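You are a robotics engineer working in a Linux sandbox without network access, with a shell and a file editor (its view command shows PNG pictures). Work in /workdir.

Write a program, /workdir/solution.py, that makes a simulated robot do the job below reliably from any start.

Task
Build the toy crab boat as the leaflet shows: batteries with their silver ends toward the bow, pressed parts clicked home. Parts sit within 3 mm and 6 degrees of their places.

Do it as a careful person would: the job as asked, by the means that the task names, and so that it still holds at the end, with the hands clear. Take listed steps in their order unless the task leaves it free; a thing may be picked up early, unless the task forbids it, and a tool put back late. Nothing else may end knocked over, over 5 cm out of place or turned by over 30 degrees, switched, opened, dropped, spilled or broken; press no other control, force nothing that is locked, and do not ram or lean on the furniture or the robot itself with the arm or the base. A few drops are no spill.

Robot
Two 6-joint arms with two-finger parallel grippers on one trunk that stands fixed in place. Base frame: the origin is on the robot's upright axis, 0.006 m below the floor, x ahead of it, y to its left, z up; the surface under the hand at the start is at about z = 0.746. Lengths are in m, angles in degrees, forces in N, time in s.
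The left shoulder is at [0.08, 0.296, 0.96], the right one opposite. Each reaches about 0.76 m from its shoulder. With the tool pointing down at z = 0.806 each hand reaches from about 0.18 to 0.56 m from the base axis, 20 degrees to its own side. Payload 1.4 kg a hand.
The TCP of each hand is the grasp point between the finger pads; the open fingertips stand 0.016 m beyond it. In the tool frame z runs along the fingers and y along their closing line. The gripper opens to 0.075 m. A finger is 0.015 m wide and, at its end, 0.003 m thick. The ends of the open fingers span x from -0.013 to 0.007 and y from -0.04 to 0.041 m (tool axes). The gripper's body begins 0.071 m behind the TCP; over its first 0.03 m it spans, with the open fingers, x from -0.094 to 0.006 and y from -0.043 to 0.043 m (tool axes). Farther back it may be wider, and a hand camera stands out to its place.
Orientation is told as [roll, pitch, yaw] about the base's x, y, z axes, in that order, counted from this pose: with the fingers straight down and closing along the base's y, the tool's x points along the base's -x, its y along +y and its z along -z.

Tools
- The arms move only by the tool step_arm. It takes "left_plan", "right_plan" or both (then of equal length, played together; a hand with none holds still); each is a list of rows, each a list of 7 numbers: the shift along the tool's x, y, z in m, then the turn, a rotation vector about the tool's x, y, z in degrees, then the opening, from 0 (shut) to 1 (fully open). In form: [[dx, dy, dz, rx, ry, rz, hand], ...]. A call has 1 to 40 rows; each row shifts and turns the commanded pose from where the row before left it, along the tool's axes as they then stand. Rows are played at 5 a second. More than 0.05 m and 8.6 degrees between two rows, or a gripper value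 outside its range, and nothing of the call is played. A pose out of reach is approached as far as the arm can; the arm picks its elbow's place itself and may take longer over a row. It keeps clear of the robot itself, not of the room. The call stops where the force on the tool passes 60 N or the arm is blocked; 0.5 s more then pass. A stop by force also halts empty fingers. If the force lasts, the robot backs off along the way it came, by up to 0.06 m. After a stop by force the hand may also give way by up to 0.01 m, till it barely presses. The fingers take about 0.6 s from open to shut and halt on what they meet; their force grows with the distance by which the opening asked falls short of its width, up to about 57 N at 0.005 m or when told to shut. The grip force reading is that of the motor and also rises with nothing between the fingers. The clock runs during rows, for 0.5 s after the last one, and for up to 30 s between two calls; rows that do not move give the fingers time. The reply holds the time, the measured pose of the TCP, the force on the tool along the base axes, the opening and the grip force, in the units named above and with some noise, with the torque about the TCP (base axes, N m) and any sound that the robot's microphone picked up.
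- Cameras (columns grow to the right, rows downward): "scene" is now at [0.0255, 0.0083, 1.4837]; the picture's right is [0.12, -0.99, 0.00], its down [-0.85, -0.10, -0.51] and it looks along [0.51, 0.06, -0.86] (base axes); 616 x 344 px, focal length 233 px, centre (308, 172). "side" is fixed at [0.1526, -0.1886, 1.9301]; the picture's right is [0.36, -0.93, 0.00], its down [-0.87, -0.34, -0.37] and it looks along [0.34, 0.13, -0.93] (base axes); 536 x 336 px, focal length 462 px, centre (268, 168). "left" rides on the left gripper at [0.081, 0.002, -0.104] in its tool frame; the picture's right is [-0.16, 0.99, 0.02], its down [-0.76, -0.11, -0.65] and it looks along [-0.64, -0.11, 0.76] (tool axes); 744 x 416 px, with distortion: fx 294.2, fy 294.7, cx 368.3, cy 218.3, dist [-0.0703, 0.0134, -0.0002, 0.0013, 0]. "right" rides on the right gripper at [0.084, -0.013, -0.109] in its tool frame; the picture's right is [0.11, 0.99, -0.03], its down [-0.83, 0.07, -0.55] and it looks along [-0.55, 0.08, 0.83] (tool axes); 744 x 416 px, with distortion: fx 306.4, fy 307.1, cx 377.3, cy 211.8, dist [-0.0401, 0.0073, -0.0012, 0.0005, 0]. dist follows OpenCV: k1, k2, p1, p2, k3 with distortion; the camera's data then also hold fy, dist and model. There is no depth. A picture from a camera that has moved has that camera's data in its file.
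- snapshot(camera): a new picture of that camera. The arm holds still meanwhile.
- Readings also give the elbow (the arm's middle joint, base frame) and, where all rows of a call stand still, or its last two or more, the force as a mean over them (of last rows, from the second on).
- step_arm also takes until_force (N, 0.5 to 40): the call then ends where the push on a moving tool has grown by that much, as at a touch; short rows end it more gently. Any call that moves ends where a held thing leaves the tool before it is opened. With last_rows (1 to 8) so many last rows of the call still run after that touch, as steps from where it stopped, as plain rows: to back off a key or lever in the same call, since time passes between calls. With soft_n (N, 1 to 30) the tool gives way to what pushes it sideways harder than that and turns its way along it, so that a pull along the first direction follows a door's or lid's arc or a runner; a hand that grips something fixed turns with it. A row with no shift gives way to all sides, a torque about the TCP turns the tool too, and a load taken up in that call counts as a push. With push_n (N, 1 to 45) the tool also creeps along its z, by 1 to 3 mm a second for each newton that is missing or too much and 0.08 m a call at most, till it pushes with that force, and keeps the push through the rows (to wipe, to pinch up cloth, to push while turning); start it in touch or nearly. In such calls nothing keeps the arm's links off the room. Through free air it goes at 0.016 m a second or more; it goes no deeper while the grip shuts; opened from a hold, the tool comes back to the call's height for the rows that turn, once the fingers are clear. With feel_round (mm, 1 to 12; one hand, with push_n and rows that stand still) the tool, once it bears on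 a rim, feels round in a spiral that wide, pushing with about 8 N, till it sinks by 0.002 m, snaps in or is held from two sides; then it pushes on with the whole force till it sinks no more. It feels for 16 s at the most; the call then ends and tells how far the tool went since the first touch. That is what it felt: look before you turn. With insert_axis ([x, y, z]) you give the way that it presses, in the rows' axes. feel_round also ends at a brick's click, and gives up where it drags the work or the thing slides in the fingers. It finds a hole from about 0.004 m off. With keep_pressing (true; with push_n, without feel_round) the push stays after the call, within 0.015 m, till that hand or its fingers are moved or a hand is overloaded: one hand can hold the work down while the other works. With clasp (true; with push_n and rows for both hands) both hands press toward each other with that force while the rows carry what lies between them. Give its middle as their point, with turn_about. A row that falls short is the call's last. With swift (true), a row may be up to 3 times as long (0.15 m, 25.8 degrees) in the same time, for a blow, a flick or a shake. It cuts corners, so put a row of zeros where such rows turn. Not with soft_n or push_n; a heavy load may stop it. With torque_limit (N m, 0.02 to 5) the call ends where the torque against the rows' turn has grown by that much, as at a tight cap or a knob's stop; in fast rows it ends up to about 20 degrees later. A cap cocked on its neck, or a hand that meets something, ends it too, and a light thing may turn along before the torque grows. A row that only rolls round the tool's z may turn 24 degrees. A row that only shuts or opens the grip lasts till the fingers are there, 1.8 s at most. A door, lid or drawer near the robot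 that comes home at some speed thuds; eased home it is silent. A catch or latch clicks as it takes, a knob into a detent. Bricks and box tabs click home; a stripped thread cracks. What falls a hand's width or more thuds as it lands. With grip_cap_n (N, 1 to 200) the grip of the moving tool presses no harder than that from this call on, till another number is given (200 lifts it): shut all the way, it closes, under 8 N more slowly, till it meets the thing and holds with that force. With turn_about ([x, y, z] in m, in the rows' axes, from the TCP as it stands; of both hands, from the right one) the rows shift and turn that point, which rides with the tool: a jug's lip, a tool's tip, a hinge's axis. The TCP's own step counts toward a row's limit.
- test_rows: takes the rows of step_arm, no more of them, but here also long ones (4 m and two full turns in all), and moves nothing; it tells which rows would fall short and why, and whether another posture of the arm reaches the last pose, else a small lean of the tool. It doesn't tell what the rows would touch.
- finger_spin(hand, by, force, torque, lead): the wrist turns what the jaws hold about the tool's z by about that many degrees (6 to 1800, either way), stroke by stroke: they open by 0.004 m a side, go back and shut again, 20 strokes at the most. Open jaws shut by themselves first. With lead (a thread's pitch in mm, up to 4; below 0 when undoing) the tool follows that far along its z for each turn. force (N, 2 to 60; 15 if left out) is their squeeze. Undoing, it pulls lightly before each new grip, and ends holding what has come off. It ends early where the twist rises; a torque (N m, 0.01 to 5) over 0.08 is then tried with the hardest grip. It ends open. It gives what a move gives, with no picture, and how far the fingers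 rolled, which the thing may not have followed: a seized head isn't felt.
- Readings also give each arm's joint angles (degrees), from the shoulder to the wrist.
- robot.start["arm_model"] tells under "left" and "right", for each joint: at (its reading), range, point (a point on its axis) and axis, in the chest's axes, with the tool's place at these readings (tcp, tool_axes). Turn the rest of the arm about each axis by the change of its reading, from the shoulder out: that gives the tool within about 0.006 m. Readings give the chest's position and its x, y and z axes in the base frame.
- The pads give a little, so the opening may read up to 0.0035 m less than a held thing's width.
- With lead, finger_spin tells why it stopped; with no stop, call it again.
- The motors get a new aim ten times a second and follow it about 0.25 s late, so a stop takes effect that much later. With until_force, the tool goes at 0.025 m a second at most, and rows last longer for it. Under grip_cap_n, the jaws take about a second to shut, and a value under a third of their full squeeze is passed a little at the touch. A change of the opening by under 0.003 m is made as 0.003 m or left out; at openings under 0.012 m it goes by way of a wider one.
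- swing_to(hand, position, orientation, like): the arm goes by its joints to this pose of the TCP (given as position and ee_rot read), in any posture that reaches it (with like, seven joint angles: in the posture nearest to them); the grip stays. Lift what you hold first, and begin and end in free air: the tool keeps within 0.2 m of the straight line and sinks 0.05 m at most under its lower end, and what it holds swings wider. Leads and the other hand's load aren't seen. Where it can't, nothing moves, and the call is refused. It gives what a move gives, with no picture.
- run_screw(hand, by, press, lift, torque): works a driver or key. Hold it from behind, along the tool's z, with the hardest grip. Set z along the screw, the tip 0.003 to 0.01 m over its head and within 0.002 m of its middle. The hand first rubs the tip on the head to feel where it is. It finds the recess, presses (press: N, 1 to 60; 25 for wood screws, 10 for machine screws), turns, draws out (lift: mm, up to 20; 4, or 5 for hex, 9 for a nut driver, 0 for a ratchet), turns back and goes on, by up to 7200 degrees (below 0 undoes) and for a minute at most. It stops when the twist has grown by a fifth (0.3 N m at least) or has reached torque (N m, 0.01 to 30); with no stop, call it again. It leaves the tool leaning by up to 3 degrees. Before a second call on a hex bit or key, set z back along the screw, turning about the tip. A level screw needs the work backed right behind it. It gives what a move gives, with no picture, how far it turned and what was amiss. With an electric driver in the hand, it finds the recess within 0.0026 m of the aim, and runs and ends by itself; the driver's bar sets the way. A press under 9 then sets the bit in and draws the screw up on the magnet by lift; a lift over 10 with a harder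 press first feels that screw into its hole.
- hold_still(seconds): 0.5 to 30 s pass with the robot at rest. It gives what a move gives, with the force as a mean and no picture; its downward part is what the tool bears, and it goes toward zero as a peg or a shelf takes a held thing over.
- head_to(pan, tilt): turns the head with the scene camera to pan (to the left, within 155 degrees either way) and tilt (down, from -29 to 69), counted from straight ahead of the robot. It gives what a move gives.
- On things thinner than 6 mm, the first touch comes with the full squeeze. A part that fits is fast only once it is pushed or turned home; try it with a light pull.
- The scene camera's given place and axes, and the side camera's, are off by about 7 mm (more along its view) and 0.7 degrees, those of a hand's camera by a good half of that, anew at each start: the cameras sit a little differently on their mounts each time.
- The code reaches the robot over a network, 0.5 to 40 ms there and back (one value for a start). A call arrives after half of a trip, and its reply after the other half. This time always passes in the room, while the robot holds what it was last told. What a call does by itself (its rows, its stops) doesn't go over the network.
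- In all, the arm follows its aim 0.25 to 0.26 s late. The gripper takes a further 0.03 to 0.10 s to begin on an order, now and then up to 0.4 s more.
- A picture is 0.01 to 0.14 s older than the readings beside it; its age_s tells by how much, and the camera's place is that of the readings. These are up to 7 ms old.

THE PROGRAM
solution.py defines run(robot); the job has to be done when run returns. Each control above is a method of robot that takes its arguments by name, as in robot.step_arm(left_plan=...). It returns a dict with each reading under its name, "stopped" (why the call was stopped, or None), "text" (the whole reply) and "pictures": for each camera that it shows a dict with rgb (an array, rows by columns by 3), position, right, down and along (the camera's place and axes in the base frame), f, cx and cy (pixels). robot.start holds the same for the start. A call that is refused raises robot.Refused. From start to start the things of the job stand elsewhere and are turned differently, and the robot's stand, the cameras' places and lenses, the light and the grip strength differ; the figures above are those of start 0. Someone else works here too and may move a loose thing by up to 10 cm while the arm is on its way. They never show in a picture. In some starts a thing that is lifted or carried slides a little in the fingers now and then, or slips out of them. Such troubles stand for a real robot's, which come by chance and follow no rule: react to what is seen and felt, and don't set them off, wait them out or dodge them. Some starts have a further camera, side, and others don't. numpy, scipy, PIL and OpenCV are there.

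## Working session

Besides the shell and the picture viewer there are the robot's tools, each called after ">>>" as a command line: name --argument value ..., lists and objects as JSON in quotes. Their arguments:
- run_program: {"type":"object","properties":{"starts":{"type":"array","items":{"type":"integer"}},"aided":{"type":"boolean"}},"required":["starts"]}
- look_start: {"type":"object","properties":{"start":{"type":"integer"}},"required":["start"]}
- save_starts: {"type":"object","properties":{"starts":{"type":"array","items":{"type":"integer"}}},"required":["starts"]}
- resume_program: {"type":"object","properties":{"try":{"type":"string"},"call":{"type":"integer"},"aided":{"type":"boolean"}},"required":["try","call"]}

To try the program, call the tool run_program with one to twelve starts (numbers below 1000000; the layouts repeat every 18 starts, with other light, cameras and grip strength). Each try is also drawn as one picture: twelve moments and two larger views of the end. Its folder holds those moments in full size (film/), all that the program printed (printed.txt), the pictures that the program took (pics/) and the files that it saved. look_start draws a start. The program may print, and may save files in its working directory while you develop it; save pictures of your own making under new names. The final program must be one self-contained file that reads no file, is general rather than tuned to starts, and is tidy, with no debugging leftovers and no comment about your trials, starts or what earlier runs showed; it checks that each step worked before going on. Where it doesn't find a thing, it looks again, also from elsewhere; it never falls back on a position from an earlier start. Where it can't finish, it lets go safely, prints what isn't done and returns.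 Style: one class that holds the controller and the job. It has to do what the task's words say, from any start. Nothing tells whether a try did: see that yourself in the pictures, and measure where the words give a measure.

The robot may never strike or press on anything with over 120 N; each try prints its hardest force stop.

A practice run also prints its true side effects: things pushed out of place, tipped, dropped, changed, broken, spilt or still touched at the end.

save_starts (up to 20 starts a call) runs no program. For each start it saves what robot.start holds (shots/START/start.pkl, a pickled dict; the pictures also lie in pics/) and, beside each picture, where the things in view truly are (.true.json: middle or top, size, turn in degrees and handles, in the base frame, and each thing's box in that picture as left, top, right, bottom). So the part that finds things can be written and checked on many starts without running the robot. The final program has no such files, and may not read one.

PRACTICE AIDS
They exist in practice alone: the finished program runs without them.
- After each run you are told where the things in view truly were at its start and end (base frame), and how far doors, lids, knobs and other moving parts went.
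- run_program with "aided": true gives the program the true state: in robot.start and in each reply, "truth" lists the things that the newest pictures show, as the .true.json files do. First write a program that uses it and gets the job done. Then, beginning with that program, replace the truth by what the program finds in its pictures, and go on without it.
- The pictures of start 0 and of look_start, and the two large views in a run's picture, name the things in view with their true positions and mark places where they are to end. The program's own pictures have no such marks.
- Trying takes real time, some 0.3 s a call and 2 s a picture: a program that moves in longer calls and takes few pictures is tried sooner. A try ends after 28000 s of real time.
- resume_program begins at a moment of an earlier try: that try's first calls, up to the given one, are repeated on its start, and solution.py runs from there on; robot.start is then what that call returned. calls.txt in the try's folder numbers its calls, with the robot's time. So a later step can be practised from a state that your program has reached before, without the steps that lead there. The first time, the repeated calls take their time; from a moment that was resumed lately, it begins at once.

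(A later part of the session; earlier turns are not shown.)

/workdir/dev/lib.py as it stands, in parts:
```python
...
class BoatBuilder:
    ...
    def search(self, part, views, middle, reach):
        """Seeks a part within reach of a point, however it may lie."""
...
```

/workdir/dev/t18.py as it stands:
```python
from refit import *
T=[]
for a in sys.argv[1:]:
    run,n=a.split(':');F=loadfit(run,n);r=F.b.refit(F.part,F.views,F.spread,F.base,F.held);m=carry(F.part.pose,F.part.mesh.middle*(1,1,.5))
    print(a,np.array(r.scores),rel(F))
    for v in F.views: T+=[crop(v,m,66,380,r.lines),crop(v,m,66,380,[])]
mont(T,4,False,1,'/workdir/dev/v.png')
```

View /workdir/runs/045_start63/film.png

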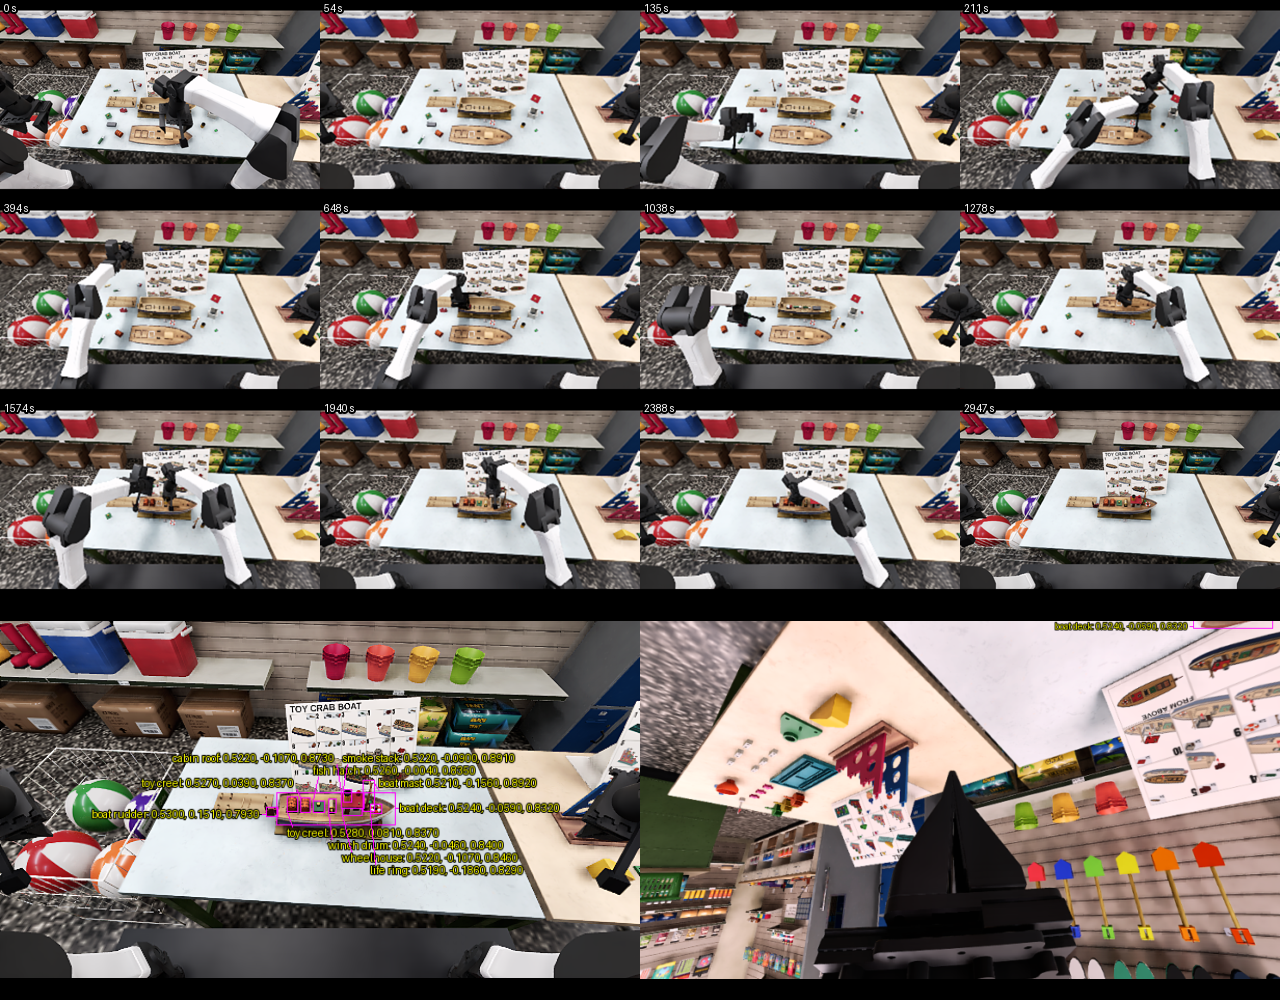

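```bash
cd /workdir && dev/sm 045_start52 | grep light | cut -c150-600; dev/sm 045_start63 | grep "green\|motor" | cut -c150-600; dev/l1 045_start52 1003 1391 | cut -c1-150 | head -100
```

```text
] m[-0 0.4 6 -0.2 -0.3 0] 1377:tamp !snap PT[17] m[0 0 0 0 0 0.] 
 c24 w13> x x x x x x x x x x x x x x x x x x !left hand out of reach, approached as  x 1922:SKIPPED 
held thing left the t 210:LOST nopick s14 locT <219L c5 w44> s14 locT <244L c13 w24> x in PF[18] m[0.4 -0.1 1.1 -0.5 -0.1 0.2] 301:tamp !snap PT[40] m[0 0 0 0 0 0.] 
ght right c-20 [-12 -33.] [562.9 -145.9 83.2] u s14 locT 1291:RAKE green light right c-15 [-0 -20.] [558.5 -165.5 83.6] up s14 s50 s14 locT 1314:RAKE green light right c-7 [42 -35.] [556.7 -173.5 82.8] up[ s14 locT <1327R c15 w18> 1338:LOST s14 s50 s140 s120 s120 1383:SKIPPED 
1003 refit [65 68] [185 65] mv [-0.3 0 0.4] 0.5 c [0.3 -0.1 -1.2] [0.2 -0.2 -0]
1003 misfit [0 0 0 0 0 0]
1003 ===== roof True
1003 ===== red light
1003 pick red light [517.3 -568.4 6.7] up[0.1 1 -0] hd112 right c17 w13 op29 tilt 19>18 to[319.3 161.6 6.8]
1006 refit [62] [52] mv [0.4 0.3 -0.2] 1.0 c
1014 picked True op 12.9 30.9
1018 refit [37] [47] mv [0.5 -0.1 -1.5] 1.3 c
1024 pick red light [319.3 162.5 6.8] up[0.1 1 -0] hd128 left c23 w13 op29 tilt 37>54 to[529.7 -163.6 121.3]
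1029 refit [67] [59] mv [-0.4 0.7 -0.3] 0.1 c
1042 picked True op 12.9 30.4
1049 refit [51 56] [92 538] mv [-0.8 0 0.4] 2.2 c [-0.3 0 -1] [-0.3 -0.1 -0.7] [-1.5 -0 0.9]
1055 settle 6 1.3
1057 refit [46 55] [90 538] mv [-0.3 -0.4 0.4] 3.0 c [-0.1 -0.1 -1] [-0.3 0.2 -0.8] [-1.3 -0.1 0.9]
1063 settle 6 0.9
1066 inserted False [-1.2 -2.7 7.5 -2.1 0.8 -0] entry 8.5
1077 settle 10 2.8
1079 inserted False [-2.8 0.2 7 -1.5 0.9 -0.2] entry 8.5
1086 settle 6 0.9
1088 inserted False [-1.1 0.4 7.3 -1.4 0.5 -0.4] entry 8.5
1096 settle 7 1.0
1099 inserted False [-1.1 -3.1 7.3 -2.4 1.1 0] entry 8.5
1108 settle 8 1.4
1110 inserted False [0.3 1.9 7.1 -1.3 0.5 -0.3] entry 8.5
1113 refit [40 54] [95 526] mv [-0.5 -0.3 0.5] 2.3 c [-0.3 -0.1 -1] [-0.3 0.1 -0.8] [-0.7 -0.4 0.7]
1123 settle 10 4.3
1125 refit [44 54] [93 532] mv [-0.4 -0.2 0.6] 2.1 c [-0.3 -0 -0.9] [-0.3 0.1 -0.8] [-0.9 -0.3 0.8]
1135 settle 10 3.2
1137 refit [43 57] [94 537] mv [-0.6 -0.2 0.5] 2.2 c [-0.2 -0.1 -0.9] [-0.3 0.1 -0.8] [-0.8 -0.3 0.7]
1143 inserted False [-1 0.2 8.3 -1.5 0.2 0] entry 8.5
1154 settle 10 1.6
1156 inserted False [-1.4 -1.1 7.9 -1.8 0.9 0.4] entry 8.5
1163 inserted False [-1.7 1.3 8 -1.4 0.2 -0.5] entry 8.5
1174 settle 10 1.4
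1176 inserted False [0.3 -0.5 8.5 -1.9 -0.3 -0.3] entry 8.5
1186 settle 9 1.2
1188 inserted False [-1.6 0.3 7.4 -1.4 0.1 -0.6] entry 8.5
1193 refit [37 57] [72 484] mv [-0.7 0 0.6] 0.8 c [-0.1 -0.1 -1.1] [-0.4 0 -0.6] [-0.9 -0.1 0.7]
1196 inserted False [-2 -1.8 7.5 -1 -0.1 0.3] entry 8.5
1207 settle 10 4.4
1209 inserted False [-1.3 -1.4 7 -1.5 -0.5 -0.2] entry 8.5
1218 inserted False [-1.5 -3 7.8 -2.1 1.3 0.3] entry 8.5
1229 settle 10 2.5
1231 inserted False [-1.9 -0.6 7.1 -2 0.5 -0.9] entry 8.5
1240 inserted False [-1.2 -1.1 7.1 -2.3 0.8 -0.4] entry 8.5
1243 refit [33 55] [80 465] mv [-1.3 0.5 0.5] 0.1 c [0.3 -0.5 -1.4] [-0.8 0.3 -0.4] [-1.4 0.1 0.8]
1253 settle 10 1.5
1256 inserted False [-1.8 -3.1 7.6 -2.7 0.8 -0.4] entry 8.5
1267 settle 10 3.9
1269 inserted False [-2 0.2 7.1 -1.9 1.3 -0.5] entry 8.5
1280 settle 10 4.2
1283 inserted False [-1.8 -0.1 7.4 -2.5 1.4 -0.1] entry 8.5
1294 settle 10 2.1
1296 inserted False [1.6 0.9 7.2 -2.3 0.4 0.1] entry 8.5
1307 settle 10 2.0
1309 inserted False [-2.5 0.6 7 -2.5 0.7 -1.4] entry 8.5
1316 refit [54] [43] mv [0.9 1.8 0.4] 0.3 c
1328 search 14 2 0.53
1328 locate True [260.6 264.8 6.7] up[0.1 1 0] hd156
1328 pick red light [260.6 264.8 6.7] up[0.1 1 0] hd156 left c22 w13 op29 tilt 35>55 to[528.5 -164.4 123.4]
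1331 refit [65] [58] mv [0.3 1.4 -0.4] 1.5 c
1338 picked True op 12.9 30.5
1345 refit [44 57] [56 461] mv [1.4 -2 0.8] 4.6 c [0.4 -0.3 0.2] [-0.4 0.6 -1.1] [0.2 -0.2 0.3]
1351 refit [27 60] [63 443] mv [1.2 -1.5 0.3] 4.0 c [0.3 -0.1 0.1] [-0.4 0.3 -1.2] [0.1 -0.1 0.4]
1351 slid True 24 [0.4 0.6]
1357 settle 6 1.1
1360 inserted True [-0.8 -3.4 6.7 0.1 0.4 0.1] entry 8.5
1367 pressed False [18] op 12.6
1377 refit [24 62] [126 596] mv [-0.4 0.2 1] 0.1 c [0.2 -0.1 -0.7] [0.4 -0.3 -1.4] [-0.1 -0.1 0]
1377 misfit [-0 0.4 6 -0.2 -0.3 0]
1377 tamp
1380 refit [28] [35] mv [0.6 -0.6 0] 0.9 c
1388 ! heard: snap
1389 pressed True [17] op 0.0
1391 refit [28 63] [36 129] mv [0 0.2 0.1] 0.2 c [-0.2 -0.5 -1] [0 -0.6 -0.1]
1391 misfit [0 0 0 0 0 0]
1391 ===== red light True
1391 ===== green light
1391 pick green light [351.4 -380 6.9] up[0.1 1 -0] hd-119 right c13 w13 op29 tilt 3>3 to[333.7 -23.8 6.8]
```

```bash
cd /workdir; grep -l feel_round runs/*/calls.txt dev/*.py | head; for r in runs/03[4-9]* runs/04*; do [ -f $r/log.txt ] && dev/sm $(basename $r) | grep " light:" | sed "s/^/$(basename $r) /" | sed 's/m\[[^]]*\]//g; s/ c[0-9]* w[0-9]*//g; s/ x/x/g' | cut -c1-130; done; cat src/10_arm.py
```

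```text
038_start18 2022 red light: <2022R> 2047:boat [3.7 0.6 0.2] in !snap PT[18]  
038_start18 2075 green light: <2075L> 2100:slid True 22 [0.7 1.7] in !snap PT[12]  
040_start27 1173 red light: <1173R> <1194L> in !snap PT[7]  
040_start27 1243 green light: <1243R>xx in !snap PT[7]  
040_start29 1011 red light: <1011R> in !snap PT[7]  
040_start29 1054 green light: <1054R> in !snap PT[7]  
041_start28 1927 red light: <1927R> <1944L> in !snap PT[12]  
041_start28 1999 green light: <1999L> in !snap PT[12]  
041_start41 1163 red light: <1163R> <1183R> in !snap PT[18]  
041_start41 1236 green light: <1236R>x in !snap PT[12]  
041_start53 1458 red light: <1458R> in !snap PT[12]  
041_start53 1511 green light: <1511R> 1534:NOWATCH 1536:slid True 22 [1.3 1.8] 1545:slid True 22 [0.2 0.8]xx in !snap PT[12]  
043_start49 1520 red light: <1520R> in !snap PT[7]  
043_start49 1568 green light: <1568R> locT <1606L>x in !snap PT[7]  
043_start71 1429 red light: <1429R> in !snap PT[7]  
043_start71 1480 green light: <1480R> 1502:NOWATCH in !snap PT[18]  
045_start52 1003 red light: <1003R> <1024L>xxxxxxxxxxxxxxxxxxxx s14 locT <1328L> 1351:slid True 24 [0.4 0.6] in PF[18]  1377:tamp 
045_start52 1391 green light: <1391R> <1408L> 1413:noappr nopick s14 locT <1421L>xxxxxxxxxxxxxxxxxxxx s14 locT <1669L>xxxxxxxxxxxx
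045_start56 1108 red light: <1108R> <1137L>xxxxxxxxxx in !snap PT[18]  
045_start56 1302 green light: <1302R> <1336L>xxxxxxxx in !snap PT[12]  
045_start63 1071 red light: <1071R> <1098L> !snap in  
045_start63 1127 green light: <1127R> 1151:NOWATCHxxxxxxxxx in PF[18]  unsure s14 s50 s140 s14 locT 1277:RAKE green light right c-
# ---------------------------------------------------------------- the arms

SIDE = {"left": 1, "right": -1}
JOINT_AXES = np.array([Z, Y, Y, Y, X, Z])
JOINT_ZEROS = (0, 0, -90, -90, 0, 0)
LINKS = ((0, 0, 0), (20, 0, 0), (0, 0, 264), (245, 0, 60), (0, 0, -74), (0, 0, 0))
TOOL = pose(np.diag([-1.0, 1.0, -1.0]), (-44, 0, -166.3))
JOINT_LOW = np.array([-110, -60, 26, -86, -84, -116])
JOINT_HIGH = np.array([110, 115, 168, 86, 84, 116])
STIFFNESS = np.radians([80, 80, 80, 10, 10, 10])  # N m for a degree
MOST_LEAD = 240  # an arm that falls farther short of its aim is stopped as blocked
FRICTION = np.array([[.37, .47, .34, .64, .62, .58], [0, .098, .13, .5, .8, 0], [0, -.02, -.03, 0, -.3, 0]])


def arm_root(hand):
    return shift(60, 300 * SIDE[hand], 960)


def mirrored(hand, joints):
    """A posture of the left arm, for either arm."""
    s = SIDE[hand]
    return np.asarray(joints, float) * [s, 1, 1, 1, s, s]


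def arm_frames(root, joints):
    """Poses of the six joints and, last, of the tool."""
    joints = np.asarray(joints, float)
    frame, frames = root, []
    for j in range(6):
        step = turn(JOINT_AXES[j], joints[..., j] + JOINT_ZEROS[j])
        step[..., :3, 3] = LINKS[j]
        frame = frame @ step
        frames.append(frame)
    return np.stack(frames + [frame @ TOOL], -3)


def tool_pose(root, joints):
    return arm_frames(root, joints)[..., 6, :, :]


def joint_lines(frames):
    """A point on each joint's axis, and the axis."""
    return frames[..., :6, :3, 3], (frames[..., :6, :3, :3] @ JOINT_AXES[:, :, None])[..., 0]


def jacobian(frames, point):
    """Shift of a point and turn (radians) for a degree of each joint."""
    at, axes = joint_lines(frames)
    return np.radians(np.concatenate([np.cross(axes, point[..., None, :] - at), axes], -1)).swapaxes(-1, -2)


def gravity_torque(frames):
    """What the arm's own weight asks of each joint, in N m."""
    at, axes = joint_lines(frames)
    middles = [(at[..., j, :] + at[..., j + 1, :]) / 2 for j in (1, 2, 3, 4)]
    middles.append(carry(frames[..., 5, :, :], (0, 0, -70)))
    torque = np.zeros(at.shape[:-1])
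    for link, (mass, middle) in enumerate(zip((1.4, 1.0, 0.45, 0.4, 0.6), middles), 1):
        torque += dot(np.cross(middle[..., None, :] - at, -0.0098 * mass * Z), axes) * (np.arange(6) <= link)
    return torque


def friction_lead(joints, way):
    """How far the motors' aim has to be ahead of joints that are to slide this way (1, 0 or -1 for each)."""
    torque = gravity_torque(arm_frames(np.eye(4), joints))
    return way * (FRICTION[0] + FRICTION[1] * abs(torque)) + FRICTION[2] * torque


def solve_arm(root, tool):
    """The joint angles that give a tool pose; the elbow is straight where it is out of reach."""
    tool = inverse(root) @ tool
    x, z = tool[..., :3, 0], tool[..., :3, 2]
    wrist = tool[..., :3, 3] - 166.3 * z - 44 * x
    yaw = np.arctan2(wrist[..., 1], wrist[..., 0])
    c, s = np.cos(yaw), np.sin(yaw)
    pitch = np.arctan2(-z[..., 0] * c - z[..., 1] * s, -z[..., 2])
    roll = np.arcsin(np.clip(z[..., 1] * c - z[..., 0] * s, -1, 1))
    out = length(wrist[..., :2]) + 74 * np.sin(pitch) - 20
    up = wrist[..., 2] + 74 * np.cos(pitch)
    upper, fore = 264, np.hypot(245, 60)
    bend = np.arccos(np.clip((out ** 2 + up ** 2 - upper ** 2 - fore ** 2) / (2 * upper * fore), -1, 1))
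    shoulder = np.arctan2(out, up) - np.arctan2(fore * np.sin(bend), upper + fore * np.cos(bend))
    elbow = bend + np.arctan2(60, 245)
    ahead = np.stack([np.cos(pitch) * c, np.cos(pitch) * s, -np.sin(pitch)], -1)
    spin = np.arctan2(dot(x, np.cross(z, ahead)), -dot(x, ahead))
    return np.degrees(np.stack([yaw, shoulder, elbow, pitch - shoulder - elbow + np.pi, roll, spin], -1))


def joint_room(joints):
    """How far the tightest joint is from its limit."""
    return np.minimum(joints - JOINT_LOW, JOINT_HIGH - joints).min(-1)


def reach_doubt(joints):
    """How unsure the readings are of the reach of a nearly straight arm."""
    return 0.35 * np.maximum(47 - joints[..., 2], 0)


def elbow_jitter(joints):
    """How far off the elbow's motor is aimed, as the robot meets each new aim to half a millimetre only."""
    return 0.11 / np.sin(np.radians(max(joints[2] - 13.8, 10)) / 2)


def in_steps(postures, far, turned):
    """The way from the first posture through the others, in steps that shift and turn the tool by at most so much."""
    way = []
    for one, two in zip(postures, postures[1:]):
        tools = tool_pose(np.eye(4), np.linspace(one, two, 9))
        shifts, turns = apart(tools[:-1], tools[1:])
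        way.append(np.linspace(one, two, int(8 * max(shifts.max() / far, turns.max() / turned)) + 2)[1:])
    return np.vstack(way)
```

```bash
cd /workdir && cat dev/pq; dev/pq 045_start52 1057 1100 | cut -c1-190
```

```text
#!/usr/bin/env python3
import numpy as np,sys
np.set_printoptions(precision=1,suppress=True,linewidth=200)
import re
for l in open(f'/workdir/runs/{sys.argv[1]}/plays.txt'):
    w=l.split()
    if int(sys.argv[2])<=int(w[0])<=int(sys.argv[3]):
        x=np.array(w[3:],float);print(re.sub(r'\[ ','[',re.sub(' +',' ',' '.join(map(str,(w[0],w[1][:4],w[2][0],'q',x[12:18],'left',x[18:24]-x[12:18],'F',x[24:27]))))))
1058 sett l q [-48.3 54.9 58.6 8.9 9.1 6.9] left [0.2 0.6 -0.4 1.2 -0.6 -0.4] F [-2. 1.7 -0.5]
1059 sett l q [-48.3 54.9 58.6 8. 9.3 6.8] left [0.1 0.6 -0.4 -1.4 0.8 -0.3] F [-1.4 0.5 0.2]
1060 sett l q [-48.3 54.9 58.5 7.9 8.6 5.8] left [0.2 0.5 -0.3 -0.4 -0.4 -0.3] F [-1.2 1.9 -0.3]
1061 sett l q [-48.3 55. 58.4 8.4 9.3 6.5] left [0.2 0.5 -0.2 1.6 0.6 0.6] F [-0.6 0.9 0. ]
1062 sett l q [-48.3 54.9 58.5 8.4 9.4 7. ] left [0.2 0.5 -0.3 0.5 0.2 0.5] F [-2.8 2. 1. ]
1063 sett l q [-48.3 54.9 58.6 8.3 9.2 7.1] left [0.2 0.6 -0.4 0.5 -0.5 0.3] F [-1.8 2.6 -0.5]
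1064 bow l q [-48.3 55.1 58.6 8.3 9.2 7.1] left [0.2 1.9 -0.4 0.4 -0.2 0.3] F [-0.6 0.7 0.9]
1065 push l q [-48.4 55.4 58.6 8.3 9.2 7.1] left [0.2 2.5 0.2 2.4 -0.4 0.3] F [-2.1 2.4 3.2]
1066 glid l q [-48.4 55.4 59.2 6.6 9.3 7.1] left [0.1 1.8 1.1 -0.7 -0.4 0.3] F [0. -0.7 4.2]
1067 bow l q [-48.3 55. 59.1 6.7 9.4 7. ] left [0.1 -2. 0.2 -0.5 -0.4 0.4] F [2.7 -4. -1.3]
1068 sett l q [-48.3 54.6 59.2 8.3 8.9 7. ] left [0.1 -2.1 0. 0.9 -0.4 0.3] F [0.9 -2.1 -1.8]
1069 sett l q [-48.3 54.6 59.3 7.8 9. 7. ] left [0.1 -1.3 -0. -1.8 -0.4 0.3] F [1. -1.3 -0.4]
1070 sett l q [-48.3 54.6 59.2 6.7 9. 7. ] left [0.1 -1.3 0.1 -1. -0.3 0.4] F [2.9 -2.5 -0.6]
1071 sett l q [-48.3 54.7 59.1 7.4 8.9 6.9] left [0.1 -1.3 0.1 1.5 -0.2 -0.6] F [3.9 -5. -0.7]
1072 sett l q [-48.3 54.7 59.1 7.8 9. 6.9] left [0.1 -1.3 0.1 1.4 0.8 -0.3] F [3. -3.1 -0.9]
1073 sett l q [-48.3 54.6 59.2 7.4 9.1 6.8] left [0.1 -1.2 -0. -1.4 0.2 -0.3] F [0.1 0.1 -0.4]
1074 sett l q [-48.3 54.6 59.2 7.5 9. 6.9] left [0.1 -1.2 0. -0.5 0.3 0.6] F [1.8 -2.9 0.4]
1075 sett l q [-48.3 54.6 59.2 7.4 8.8 7.3] left [0.1 -1.2 0. -0.3 -0.5 0.4] F [1. -1.6 -0.4]
1076 sett l q [-48.3 54.6 59.2 7.5 9.3 6.8] left [0.1 -1.2 0. -0.4 0.4 -0.4] F [1.5 -1.3 -0.3]
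1077 sett l q [-48.3 54.6 59.2 7.4 9. 7.1] left [0. -1.2 -0. -0.3 -0.4 0.6] F [1.3 -0.8 -0.4]
1078 bow l q [-48.3 55. 59.3 7.3 9. 7.2] left [0.1 1.6 -0.1 -0.2 -0.3 0.2] F [-1.6 0.2 1.2]
1079 push l q [-48.5 55.2 59.3 7.3 9.1 7.2] left [0.2 2.3 0.5 1.8 -0.6 0.2] F [-2.1 2.2 2.7]
1080 bow l q [-48.3 54.8 59.2 7.4 9.2 7.1] left [0.1 -2. 0.2 0.3 -0.4 0.3] F [2.7 -3.9 -1.6]
1081 sett l q [-48.3 54.4 59.2 8.4 9.1 7. ] left [0.1 -2.1 0.1 0.9 -0.2 -0.7] F [1.7 -3.1 -2.3]
1082 sett l q [-48.3 54.4 59.2 7.5 9.2 7. ] left [0.1 -1.3 0.1 -1. -0.2 -0.3] F [2.9 -2.3 0.5]
1083 sett l q [-48.4 54.5 59.1 8.3 9.2 6.7] left [0.1 -1.3 0.1 0.9 -0.3 -0.5] F [0.4 -1.8 -0.5]
1084 sett l q [-48.3 54.4 59.3 7.6 9.3 6.6] left [0.1 -1.2 -0. -1. 0.8 -0.3] F [0.7 -0.1 -0.7]
1085 sett l q [-48.3 54.4 59.2 7.7 9.3 6.7] left [0.1 -1.2 0. -0.5 -0.6 -0.3] F [1.2 -1.2 -0.6]
1086 sett l q [-48.3 54.4 59.2 7.7 9.3 6.7] left [0.1 -1.2 0. -0.4 -0.6 -0.3] F [1.7 -0.6 -0.4]
1087 bow l q [-48.4 54.9 59.4 7.5 9.2 6.6] left [0.1 1.6 -0.1 -0.2 -0.2 -0.2] F [-2.3 2. 1.3]
1088 push l q [-48.4 55.1 59.3 7.5 9.1 6.7] left [0.1 2.4 0.5 1.8 -0.3 -0.3] F [-1.2 0.3 1.9]
1089 bow l q [-48.3 54.7 59.3 7.5 9.1 6.6] left [-0. -2. 0.2 0.5 -0.3 -0.2] F [2.2 -2.5 -1.3]
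1090 sett l q [-48.3 54.5 59.2 7.8 8.7 6.8] left [0.1 -2.3 0.2 0.1 -0.5 0.6] F [1.5 -2.6 -0.1]
1091 sett l q [-48.3 54.5 59.2 7.8 9. 6.8] left [0. -1.3 0.1 -1.5 0.8 0.4] F [1.1 -2.4 -1. ]
1092 sett l q [-48.3 54.5 59.2 7.6 9. 6.8] left [0. -1.3 0.1 -1.5 0.3 0.7] F [1.1 0.8 -1.1]
1093 sett l q [-48.3 54.5 59.1 7.6 9. 6.9] left [0. -1.3 0.1 -0.4 0.3 0.9] F [3. -4.6 0.3]
1094 sett l q [-48.3 54.5 59.2 7.6 9.4 7.4] left [0. -1.2 0.1 -0.4 0.6 0.7] F [1. -1.6 -0.8]
1095 sett l q [-48.3 54.5 59.2 7.6 9.3 7.7] left [0.1 -1.3 0.1 -0.4 -0.5 0.6] F [1.8 -1.5 -0.7]
1096 sett l q [-48.3 54.5 59.1 7.6 9.3 7.4] left [0.1 -1.3 0.1 -0.4 -0.3 -0.5] F [2.4 -2.1 -0.3]
1097 bow l q [-48.4 55.1 59.3 7.4 9.3 7.2] left [0.1 1.6 -0.1 -0.2 -0.3 -0.2] F [-3. 3.4 0. ]
1098 push l q [-48.4 55.1 59.4 7.4 9.1 7.2] left [0.1 2.4 0.4 1.8 -0.2 -0.2] F [-2.2 2.6 3.5]
1099 glid l q [-48.4 55.2 59.8 5.8 9.2 7.1] left [0. 1.8 1.3 -0.9 -0.2 -0. ] F [-0.6 0.8 3.3]
1100 bow l q [-48.3 54.9 59.6 5.9 9.2 7. ] left [-0.1 -2.1 0.3 -0.5 -0.2 0.1] F [2.4 -2.4 -1.4]
```

```bash
cd /workdir/dev && sed -i 's/crop(v,m,66,380,r.lines),crop(v,m,66,380,\[\])/crop(v,m,SZ,380,r.lines),crop(v,m,SZ,380,[])/; s/^T=\[\]/T=[];SZ=float(os.environ.get("SZ",66))/; s/^from refit import \*/from refit import *\nimport os/' t18.py && l1 045_start52 1421 1500 2>/dev/null | grep refit | cut -c1-140; ./l1 045_start52 1421 1500 | grep refit | cut -c1-140;  ./l1 045_start56 1137 1302 | grep -v settle | cut -c1-140; SZ=44 python3 t18.py 045_start52:1057 045_start52:1137 045_start52:1193 045_start52:1351
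```

```text
1427 refit [60] [58] mv [-0.9 0 -0.2] 0.3 c
1443 refit [36 59] [90 433] mv [-1.2 0.2 -1] 0.4 c [-0.3 -0.1 -0.9] [-0.4 0.1 -0.3] [-1.1 -0.4 -0.2]
1448 refit [40 59] [88 435] mv [-1.1 0.1 -0.9] 0.3 c [-0.4 0 -0.7] [-0.2 -0.1 -0.2] [-0.2 -0.5 -0.3]
1137 pick red light [371.3 143.6 6.9] up[-0.1 1 -0] hd-41 left c23 w13 op29 tilt 37>55 to[597.8 7.9 123.7]
1142 refit [69] [58] mv [-0.6 -0.6 -0.2] 1.6 c
1157 picked True op 12.9 31.1
1164 refit [48 60] [77 509] mv [-0.4 0.1 -0.6] 2.3 c [0.3 -0.3 -0.2] [-0.3 0.5 -0.4] [0 0.4 0.6]
1168 refit [43 58] [81 491] mv [-0.5 0.5 -0.6] 2.2 c [0.3 -0.1 -0.1] [-0.2 0.3 -0.3] [-0 0.4 0.7]
1179 inserted False [-0.6 -1.7 7.3 -2.4 -0.3 -0.5] entry 8.6
1192 inserted False [-1.7 -3.7 7.5 -2.3 0.3 -0.5] entry 8.6
1204 inserted False [-1 1.1 7.3 -1.1 -0.1 -0.5] entry 8.6
1215 inserted False [0.4 -0.2 7.2 -1.4 -0.2 -0.1] entry 8.6
1229 inserted False [0.2 -1.9 7.1 -2.2 0 -0.2] entry 8.6
1232 refit [42 55] [71 494] mv [-0.4 0.2 -0.6] 2.2 c [0.4 -0.2 -0.1] [-0.4 0.5 -0.3] [-0.1 0.2 0.7]
1238 inserted False [-0.3 0.2 7.2 -1.7 0.1 -0.1] entry 8.6
1249 inserted False [0.3 -2.3 7.5 -2 0.1 -0.6] entry 8.6
1260 inserted False [2.1 -1.9 7.4 -1.6 -0.1 -0.3] entry 8.6
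1270 inserted False [1.9 -1.3 7.1 -1.6 0.1 -0.5] entry 8.6
1281 inserted False [-0.5 0.1 7.4 -1.4 0.9 -0.6] entry 8.6
1286 refit [44 59] [78 483] mv [-0.8 0.1 -0.7] 0.8 c [0.2 -0.5 -0] [-0.3 0.9 -0.8] [-0.2 -0.1 0.8]
1290 inserted True [-0.5 -1.2 7 -0 -0.3 0.1] entry 8.6
1296 ! heard: snap
1297 pressed True [18] op 12.9
1302 refit [50 65] [44 260] mv [0.1 0 0.7] 0.0 c [0 -0.2 -0.9] [-0.7 0.8 0]
1302 misfit [0 0 0 0 0 0]
1302 ===== red light True
1302 ===== green light
1302 pick green light [621.3 -350.7 6.8] up[-0.1 1 -0] hd139 right c23 w13 op29 tilt 34>33 to[339.6 203.6 6.9]
045_start52:1057 [0.46 0.56] [ 1.21  1.39 13.18  1.27 -1.42 -0.06]
045_start52:1137 [0.44 0.57] [ 1.19  0.33 11.95  1.31 -1.4  -0.38]
045_start52:1193 [0.38 0.57] [ 0.33  0.34 10.93  0.47  0.03  0.41]
045_start52:1351 [0.27 0.6 ] [ 0.37 -1.    9.21 -1.03  0.21 -0.34]
```

View /workdir/dev/v.png

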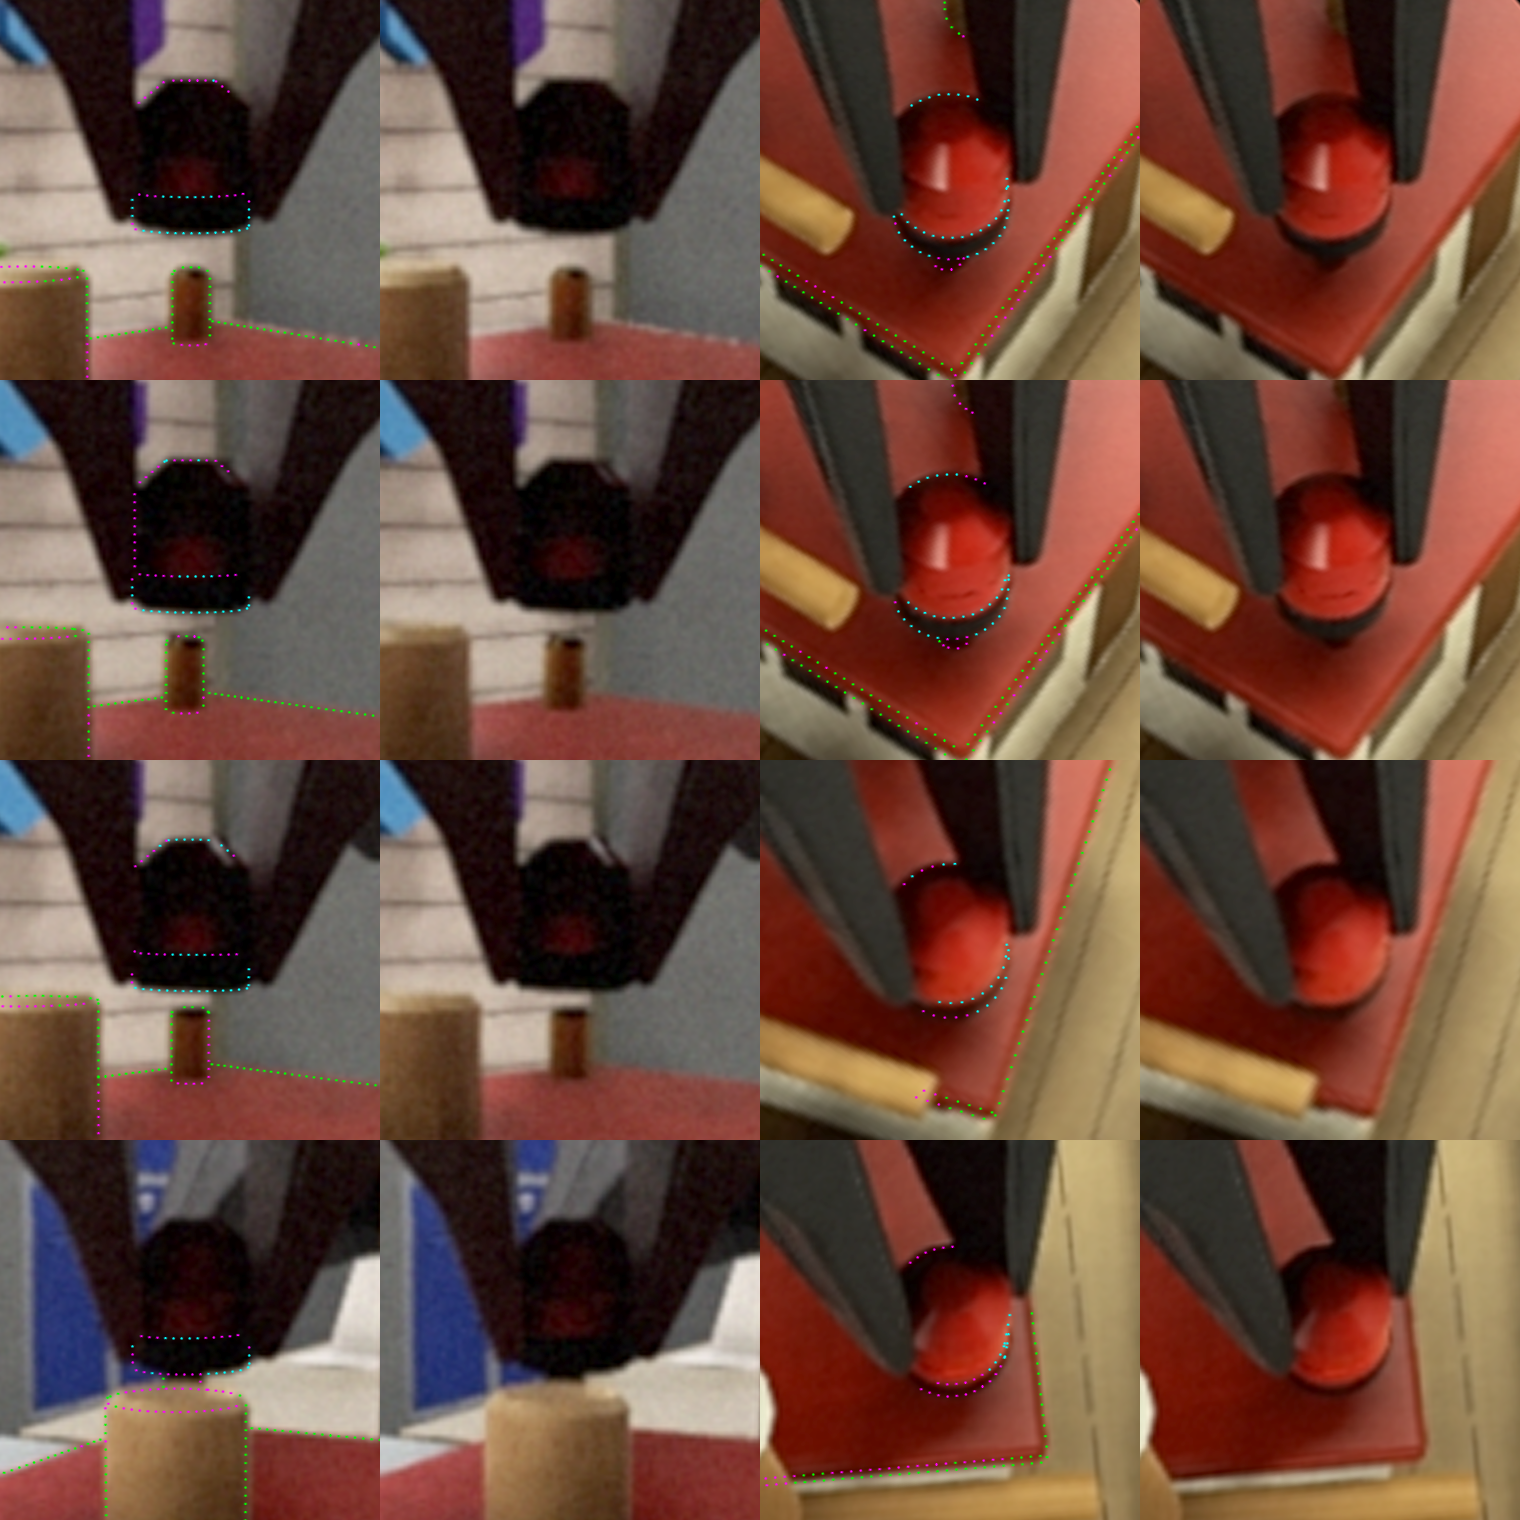

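```bash
cd /workdir/dev && cat > t22.py <<'EOF'
import glob,re,sys
for kind in sys.argv[1:]:
  print('##',kind)
  for f in sorted(glob.glob('/workdir/runs/0[3-9]*/log.txt')):
    cur=None;out=[]
    for l in open(f):
        m=re.search(r'===== (.*)',l)
        if m: cur=m.group(1).strip()
        if cur and cur.endswith(kind):
            m=re.search(r'pick .* (left|right) c.*tilt \d+>(\d+)',l)
            if m: t='|%s%s'%(m.group(1)[0],m.group(2))
            m=re.search(r'inserted (\w+) \[(.*)\] entry (.*)',l)
            if m: v=list(map(float,m.group(2).split()));out.append(t+' %.1f%s'%(v[2]-float(m.group(3)),'*'*(m.group(1)=='True')));t=''
            m=re.search(r'pressed (\w+) \[(.*)\]',l)
            if m: out.append('P%s%s'%(m.group(1)[0],m.group(2)))
    if out: print(f.split('/')[3][:3],f.split('/')[3][9:],''.join(out)[:330])
EOF
python3 t22.py light stack
```

```text
## light
033 14 |l64 -1.3 -0.5 -1.0 -1.2 -0.4 -0.3 -3.3*PF18|r31 -2.9*PT7|r75 -2.1*PT7
033 16 |l66 -2.5*PT7|r56 -3.5*PF18
033 2 |l64 -1.5|l63 1.9|r87 65.1 66.2 65.7 65.5 63.0 62.7 60.3
038 18 |r55 -1.9*PT18|l55 -2.8*PT12
040 27 |l54 -2.8*PT7|r50 -1.0 -1.5 -1.9*PT7
040 29 |r55 -2.7*PT7|r55 -2.8*PT7
041 28 |l56 -2.3*PT12|l66 -2.8*PT12
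041 41 |r55 -2.3*PT18|r50 0.6 -1.5*PT12
041 53 |r60 -2.1*PT12|r50 -1.4 -1.3 -1.8*PT12
043 49 |r55 -2.0*PT7|l65 -1.3 -1.6*PT7
043 71 |r60 -3.0*PT7|r50 -2.6*PT18
045 52 |l54 -1.0 -1.5 -1.2 -1.2 -1.4 -0.2 -0.6 -0.5 0.0 -1.1 -1.0 -1.5 -0.7 -1.4 -1.4 -0.9 -1.4 -1.1 -1.3 -1.5|l55 -1.8*PF18PT17|l54 -1.4 -1.2 -0.7 -0.5 -0.6 -0.8 -0.8 -1.0 -1.5 -0.9 -1.5 -0.4 -0.5 -1.3 -0.4 -0.3 -1.1 0.2 -0.8 0.2|l55 -1.3 -1.0 -1.3 -1.5 -0.8 -1.1 -1.3 -1.3 -1.3 -1.0 -1.2 -0.7 -1.5 -1.2 -0.5 -0.2 0.5 0.9 0.1
045 56 |l55 -1.3 -1.1 -1.3 -1.4 -1.5 -1.4 -1.1 -1.2 -1.5 -1.2 -1.6*PT18|l55 -1.1 -1.2 -1.0 -1.4 -1.1 -1.3 -0.6 -0.8 -1.7*PT12
045 63 |l55 -7.2*|r50 -0.3 -0.6 -0.2 -0.5 -0.3 -1.2 -1.4 -1.4 -0.9 -1.5*PF18
## stack
033 14 |r25 -10.3*PF18PF40
038 18 |r30 -11.8*
040 27 |r20 -0.3 -0.6 -0.4 -11.9*
040 29 |r5 -11.0*
041 28 |l55 -1.3 -1.2PF3 -12.4*
041 41 |r30 -0.8 -12.5*
041 53 |r25 0.1 0.1 0.4 -0.2 0.1 -1.4 -0.8 -0.6 -0.7 -13.0*
043 49 |r21 -10.8*
043 71 |r25 -1.4PF3 -12.1*
045 52 PF3|r20 -11.4*
045 56 |r40 -1.5 -1.4 -1.0 -0.6 -1.5 -0.6 -1.3 0.0 -0.2 -0.5 -12.5*
045 63 |r21 -11.7*
```

```bash
cd /workdir/dev && ./l1 045_start63 1127 1262 | cut -c1-140 | head -50; ./pq 045_start63 1228 1250 | cut -c1-150
```

```text
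1127 refit [57 69] [86 397] mv [-0 0.2 1] 0.2 c [-0.2 -0.1 -0.6] [-0 -0.2 -1.3] [0.1 0.1 0.1]
1127 misfit [0 0 0 0 0 0]
1127 ===== red light True
1127 ===== green light
1127 pick green light [377.1 -362.3 7.1] up[-0.1 1 -0] hd-153 right c23 w13 op29 tilt 42>50 to[500.4 -126.3 122.9]
1132 refit [45] [50] mv [0.8 -0.4 0.1] 0.4 c
1139 settle 5 2.6
1144 settle 5 2.9
1147 picked True op 12.5 37.4
1151 NOWATCH
1153 refit [31 66] [38 149] mv [0.3 -0.6 -1] 2.0 c [-0 -0.1 -0.9] [0 -0 0] [0.2 0.2 0.3]
1159 settle 6 0.9
1161 refit [28 65] [38 161] mv [0 -0.3 -0.9] 0.4 c [-0 -0.1 -1] [0 -0 0] [0.3 0.2 0.4]
1170 settle 8 0.8
1172 refit [36 55] [42 174] mv [0.4 -0.4 -1.1] 3.6 c [-0 -0.1 -1] [-0 0 0] [0 0.4 0.4]
1179 refit [43 53] [36 180] mv [-0.1 -0.3 -1.1] 0.9 c [-0.2 -0.1 -1] [-0 0 0] [-0.2 0.2 0.2]
1181 inserted False [0.5 0.3 8.2 -0.7 0.2 0.1] entry 8.5
1185 inserted False [0.1 -0.2 7.9 -0.9 0 -0.3] entry 8.5
1190 inserted False [0.3 1.6 8.3 -0.3 0.2 0.2] entry 8.5
1196 inserted False [0.2 -1.1 8 -1.2 0.1 -0.1] entry 8.5
1202 inserted False [-0.2 1.1 8.2 -0 0 -0.1] entry 8.5
1205 refit [45 50] [35 178] mv [-0.2 -0 -1.6] 0.9 c [-0.2 0.1 -1.5] [0 -0 -0] [-0.3 0 0.4]
1211 inserted False [-0 1.2 7.3 -0.6 1 0.8] entry 8.5
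1217 inserted False [-0.6 -0.8 7.1 -1.5 1.2 0.9] entry 8.5
1224 inserted False [-0.4 1.3 7.1 -0.3 1.2 1.1] entry 8.5
1231 inserted False [1.4 0.8 7.6 -0.3 -0.5 -0.1] entry 8.5
1240 inserted True [-1 -1.4 7 -0.7 -0.4 -0.7] entry 8.5
1245 pressed False [18] op 12.5
1253 refit [2 59] [108 350] mv [-1.1 0.2 -0] 0.2 c [0.7 -0.4 -0.7] [1.2 0.1 -0.6] [0.9 -0.3 0.4]
1253 misfit [-3 1.1 4.2 13 -5.7 -0.2] unsure
1259 search 14 2 None
1262 search 50 3 None
1228 sett r q [37.7 47.1 67.7 66.5 -33.1 84.7] left [-0. -1.2 0. 0.1 -1.1 -1. ] F [0. 0.3 -1. ]
1229 sett r q [37.7 47. 67.7 66.5 -33.2 85.6] left [0. -1.1 -0. 0.1 -1.1 -0.1] F [2.1 2.1 -0.4]
1230 bow r q [37.7 47.6 67.7 66.5 -33.3 85.6] left [-0.1 1.6 0. 0.1 -0.4 -0.1] F [-0.2 0.2 2. ]
1231 push r q [37.8 47.7 67.7 66.5 -33.2 85.6] left [-0.1 2.1 0.4 0.1 1.2 -0.1] F [-1. 0. 4.5]
1232 bow r q [37.7 46.8 67.7 66.4 -33.2 85.6] left [0. -1.6 0.2 0.1 0.3 -0.1] F [2.9 3.4 -0.8]
1233 sett r q [37.7 46.9 67.7 66.9 -33. 85.6] left [0. -1.2 0.1 1.3 0.7 -0.1] F [2.5 2.1 -0.3]
1234 sett r q [37.7 46.9 67.7 66.7 -33.4 84.6] left [0. -1.2 0.1 0.4 -0.8 -1.1] F [2. 1.2 -0.1]
1235 sett r q [37.7 46.9 67.9 66.9 -32.9 85.6] left [-0. -1.1 -0. 1.3 0.6 -0.1] F [3.6 3.1 -0.4]
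1236 sett r q [37.7 46.9 67.9 66.8 -33.2 85.3] left [-0. -1.1 -0. 0.4 -1. -0.8] F [1.2 2.9 -0.9]
1237 sett r q [37.7 46.9 67.9 66.7 -33.5 85. ] left [-0. -1.1 -0.1 0.3 -0.8 -1.1] F [1.4 2.2 -0.9]
1238 bow r q [37.7 47.6 68. 66.7 -33.6 85. ] left [-0. 1.5 -0.1 0.3 -0.3 -0.4] F [-1.7 -0.3 1. ]
1239 push r q [37.7 47.7 68. 66.7 -33.6 85. ] left [-0. 2.1 0.2 0.2 1.3 -0.3] F [-2.2 -0.7 2.8]
1240 glid r q [37.7 47.7 68. 66.6 -33.6 84.9] left [0. 1.7 1.7 -2. 0.7 -0.4] F [0.3 0.1 4.9]
1241 push r q [37.9 47.7 68.9 65.8 -34.8 84.9] left [-0.3 2.6 1.3 -1.3 3.9 -0.3] F [-3.1 0.8 8.1]
1242 push r q [37.9 47.8 69. 65.8 -34.6 84.9] left [-0.6 3.8 1.9 -1.4 6.5 -0.3] F [-1.3 2.1 10.6]
1243 push r q [37.9 47.9 69.1 65.7 -34.6 84.9] left [-0.9 5.3 2.7 -1.5 10. -0.4] F [-3.1 3. 17.2]
1244 push r q [37.9 48.1 69.3 65.7 -34.5 84.9] left [-1.2 7. 3.5 -1.6 14.1 -0.3] F [-3.1 4.8 22.7]
1245 push r q [38. 47.7 69.2 65.5 -35.2 85. ] left [-0.2 1.7 0.5 -0.9 2.3 -0.4] F [-3.2 0.8 6.7]
1246 push r q [37.9 47.7 69.2 65.5 -35.4 85. ] left [0. 0.3 0.2 -0. 1. -0. ] F [-1.7 -0.6 3.2]
1247 set_ r q [37.9 47.7 69.2 65.6 -35.2 85. ] left [0. 0.3 0.2 -0.1 0.8 -0. ] F [-2.1 -0.6 0.5]
1248 set_ r q [38. 47.6 69.3 65.2 -35.2 85. ] left [-0. 0.4 0.1 0.2 0.8 -0. ] F [0.4 0.9 -0.1]
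1249 glid r q [41.8 47. 59.5 78. -35. 80.4] left [0.7 1.3 -1.6 1.3 0.8 -1. ] F [-3.2 -3.9 -0.6]
```

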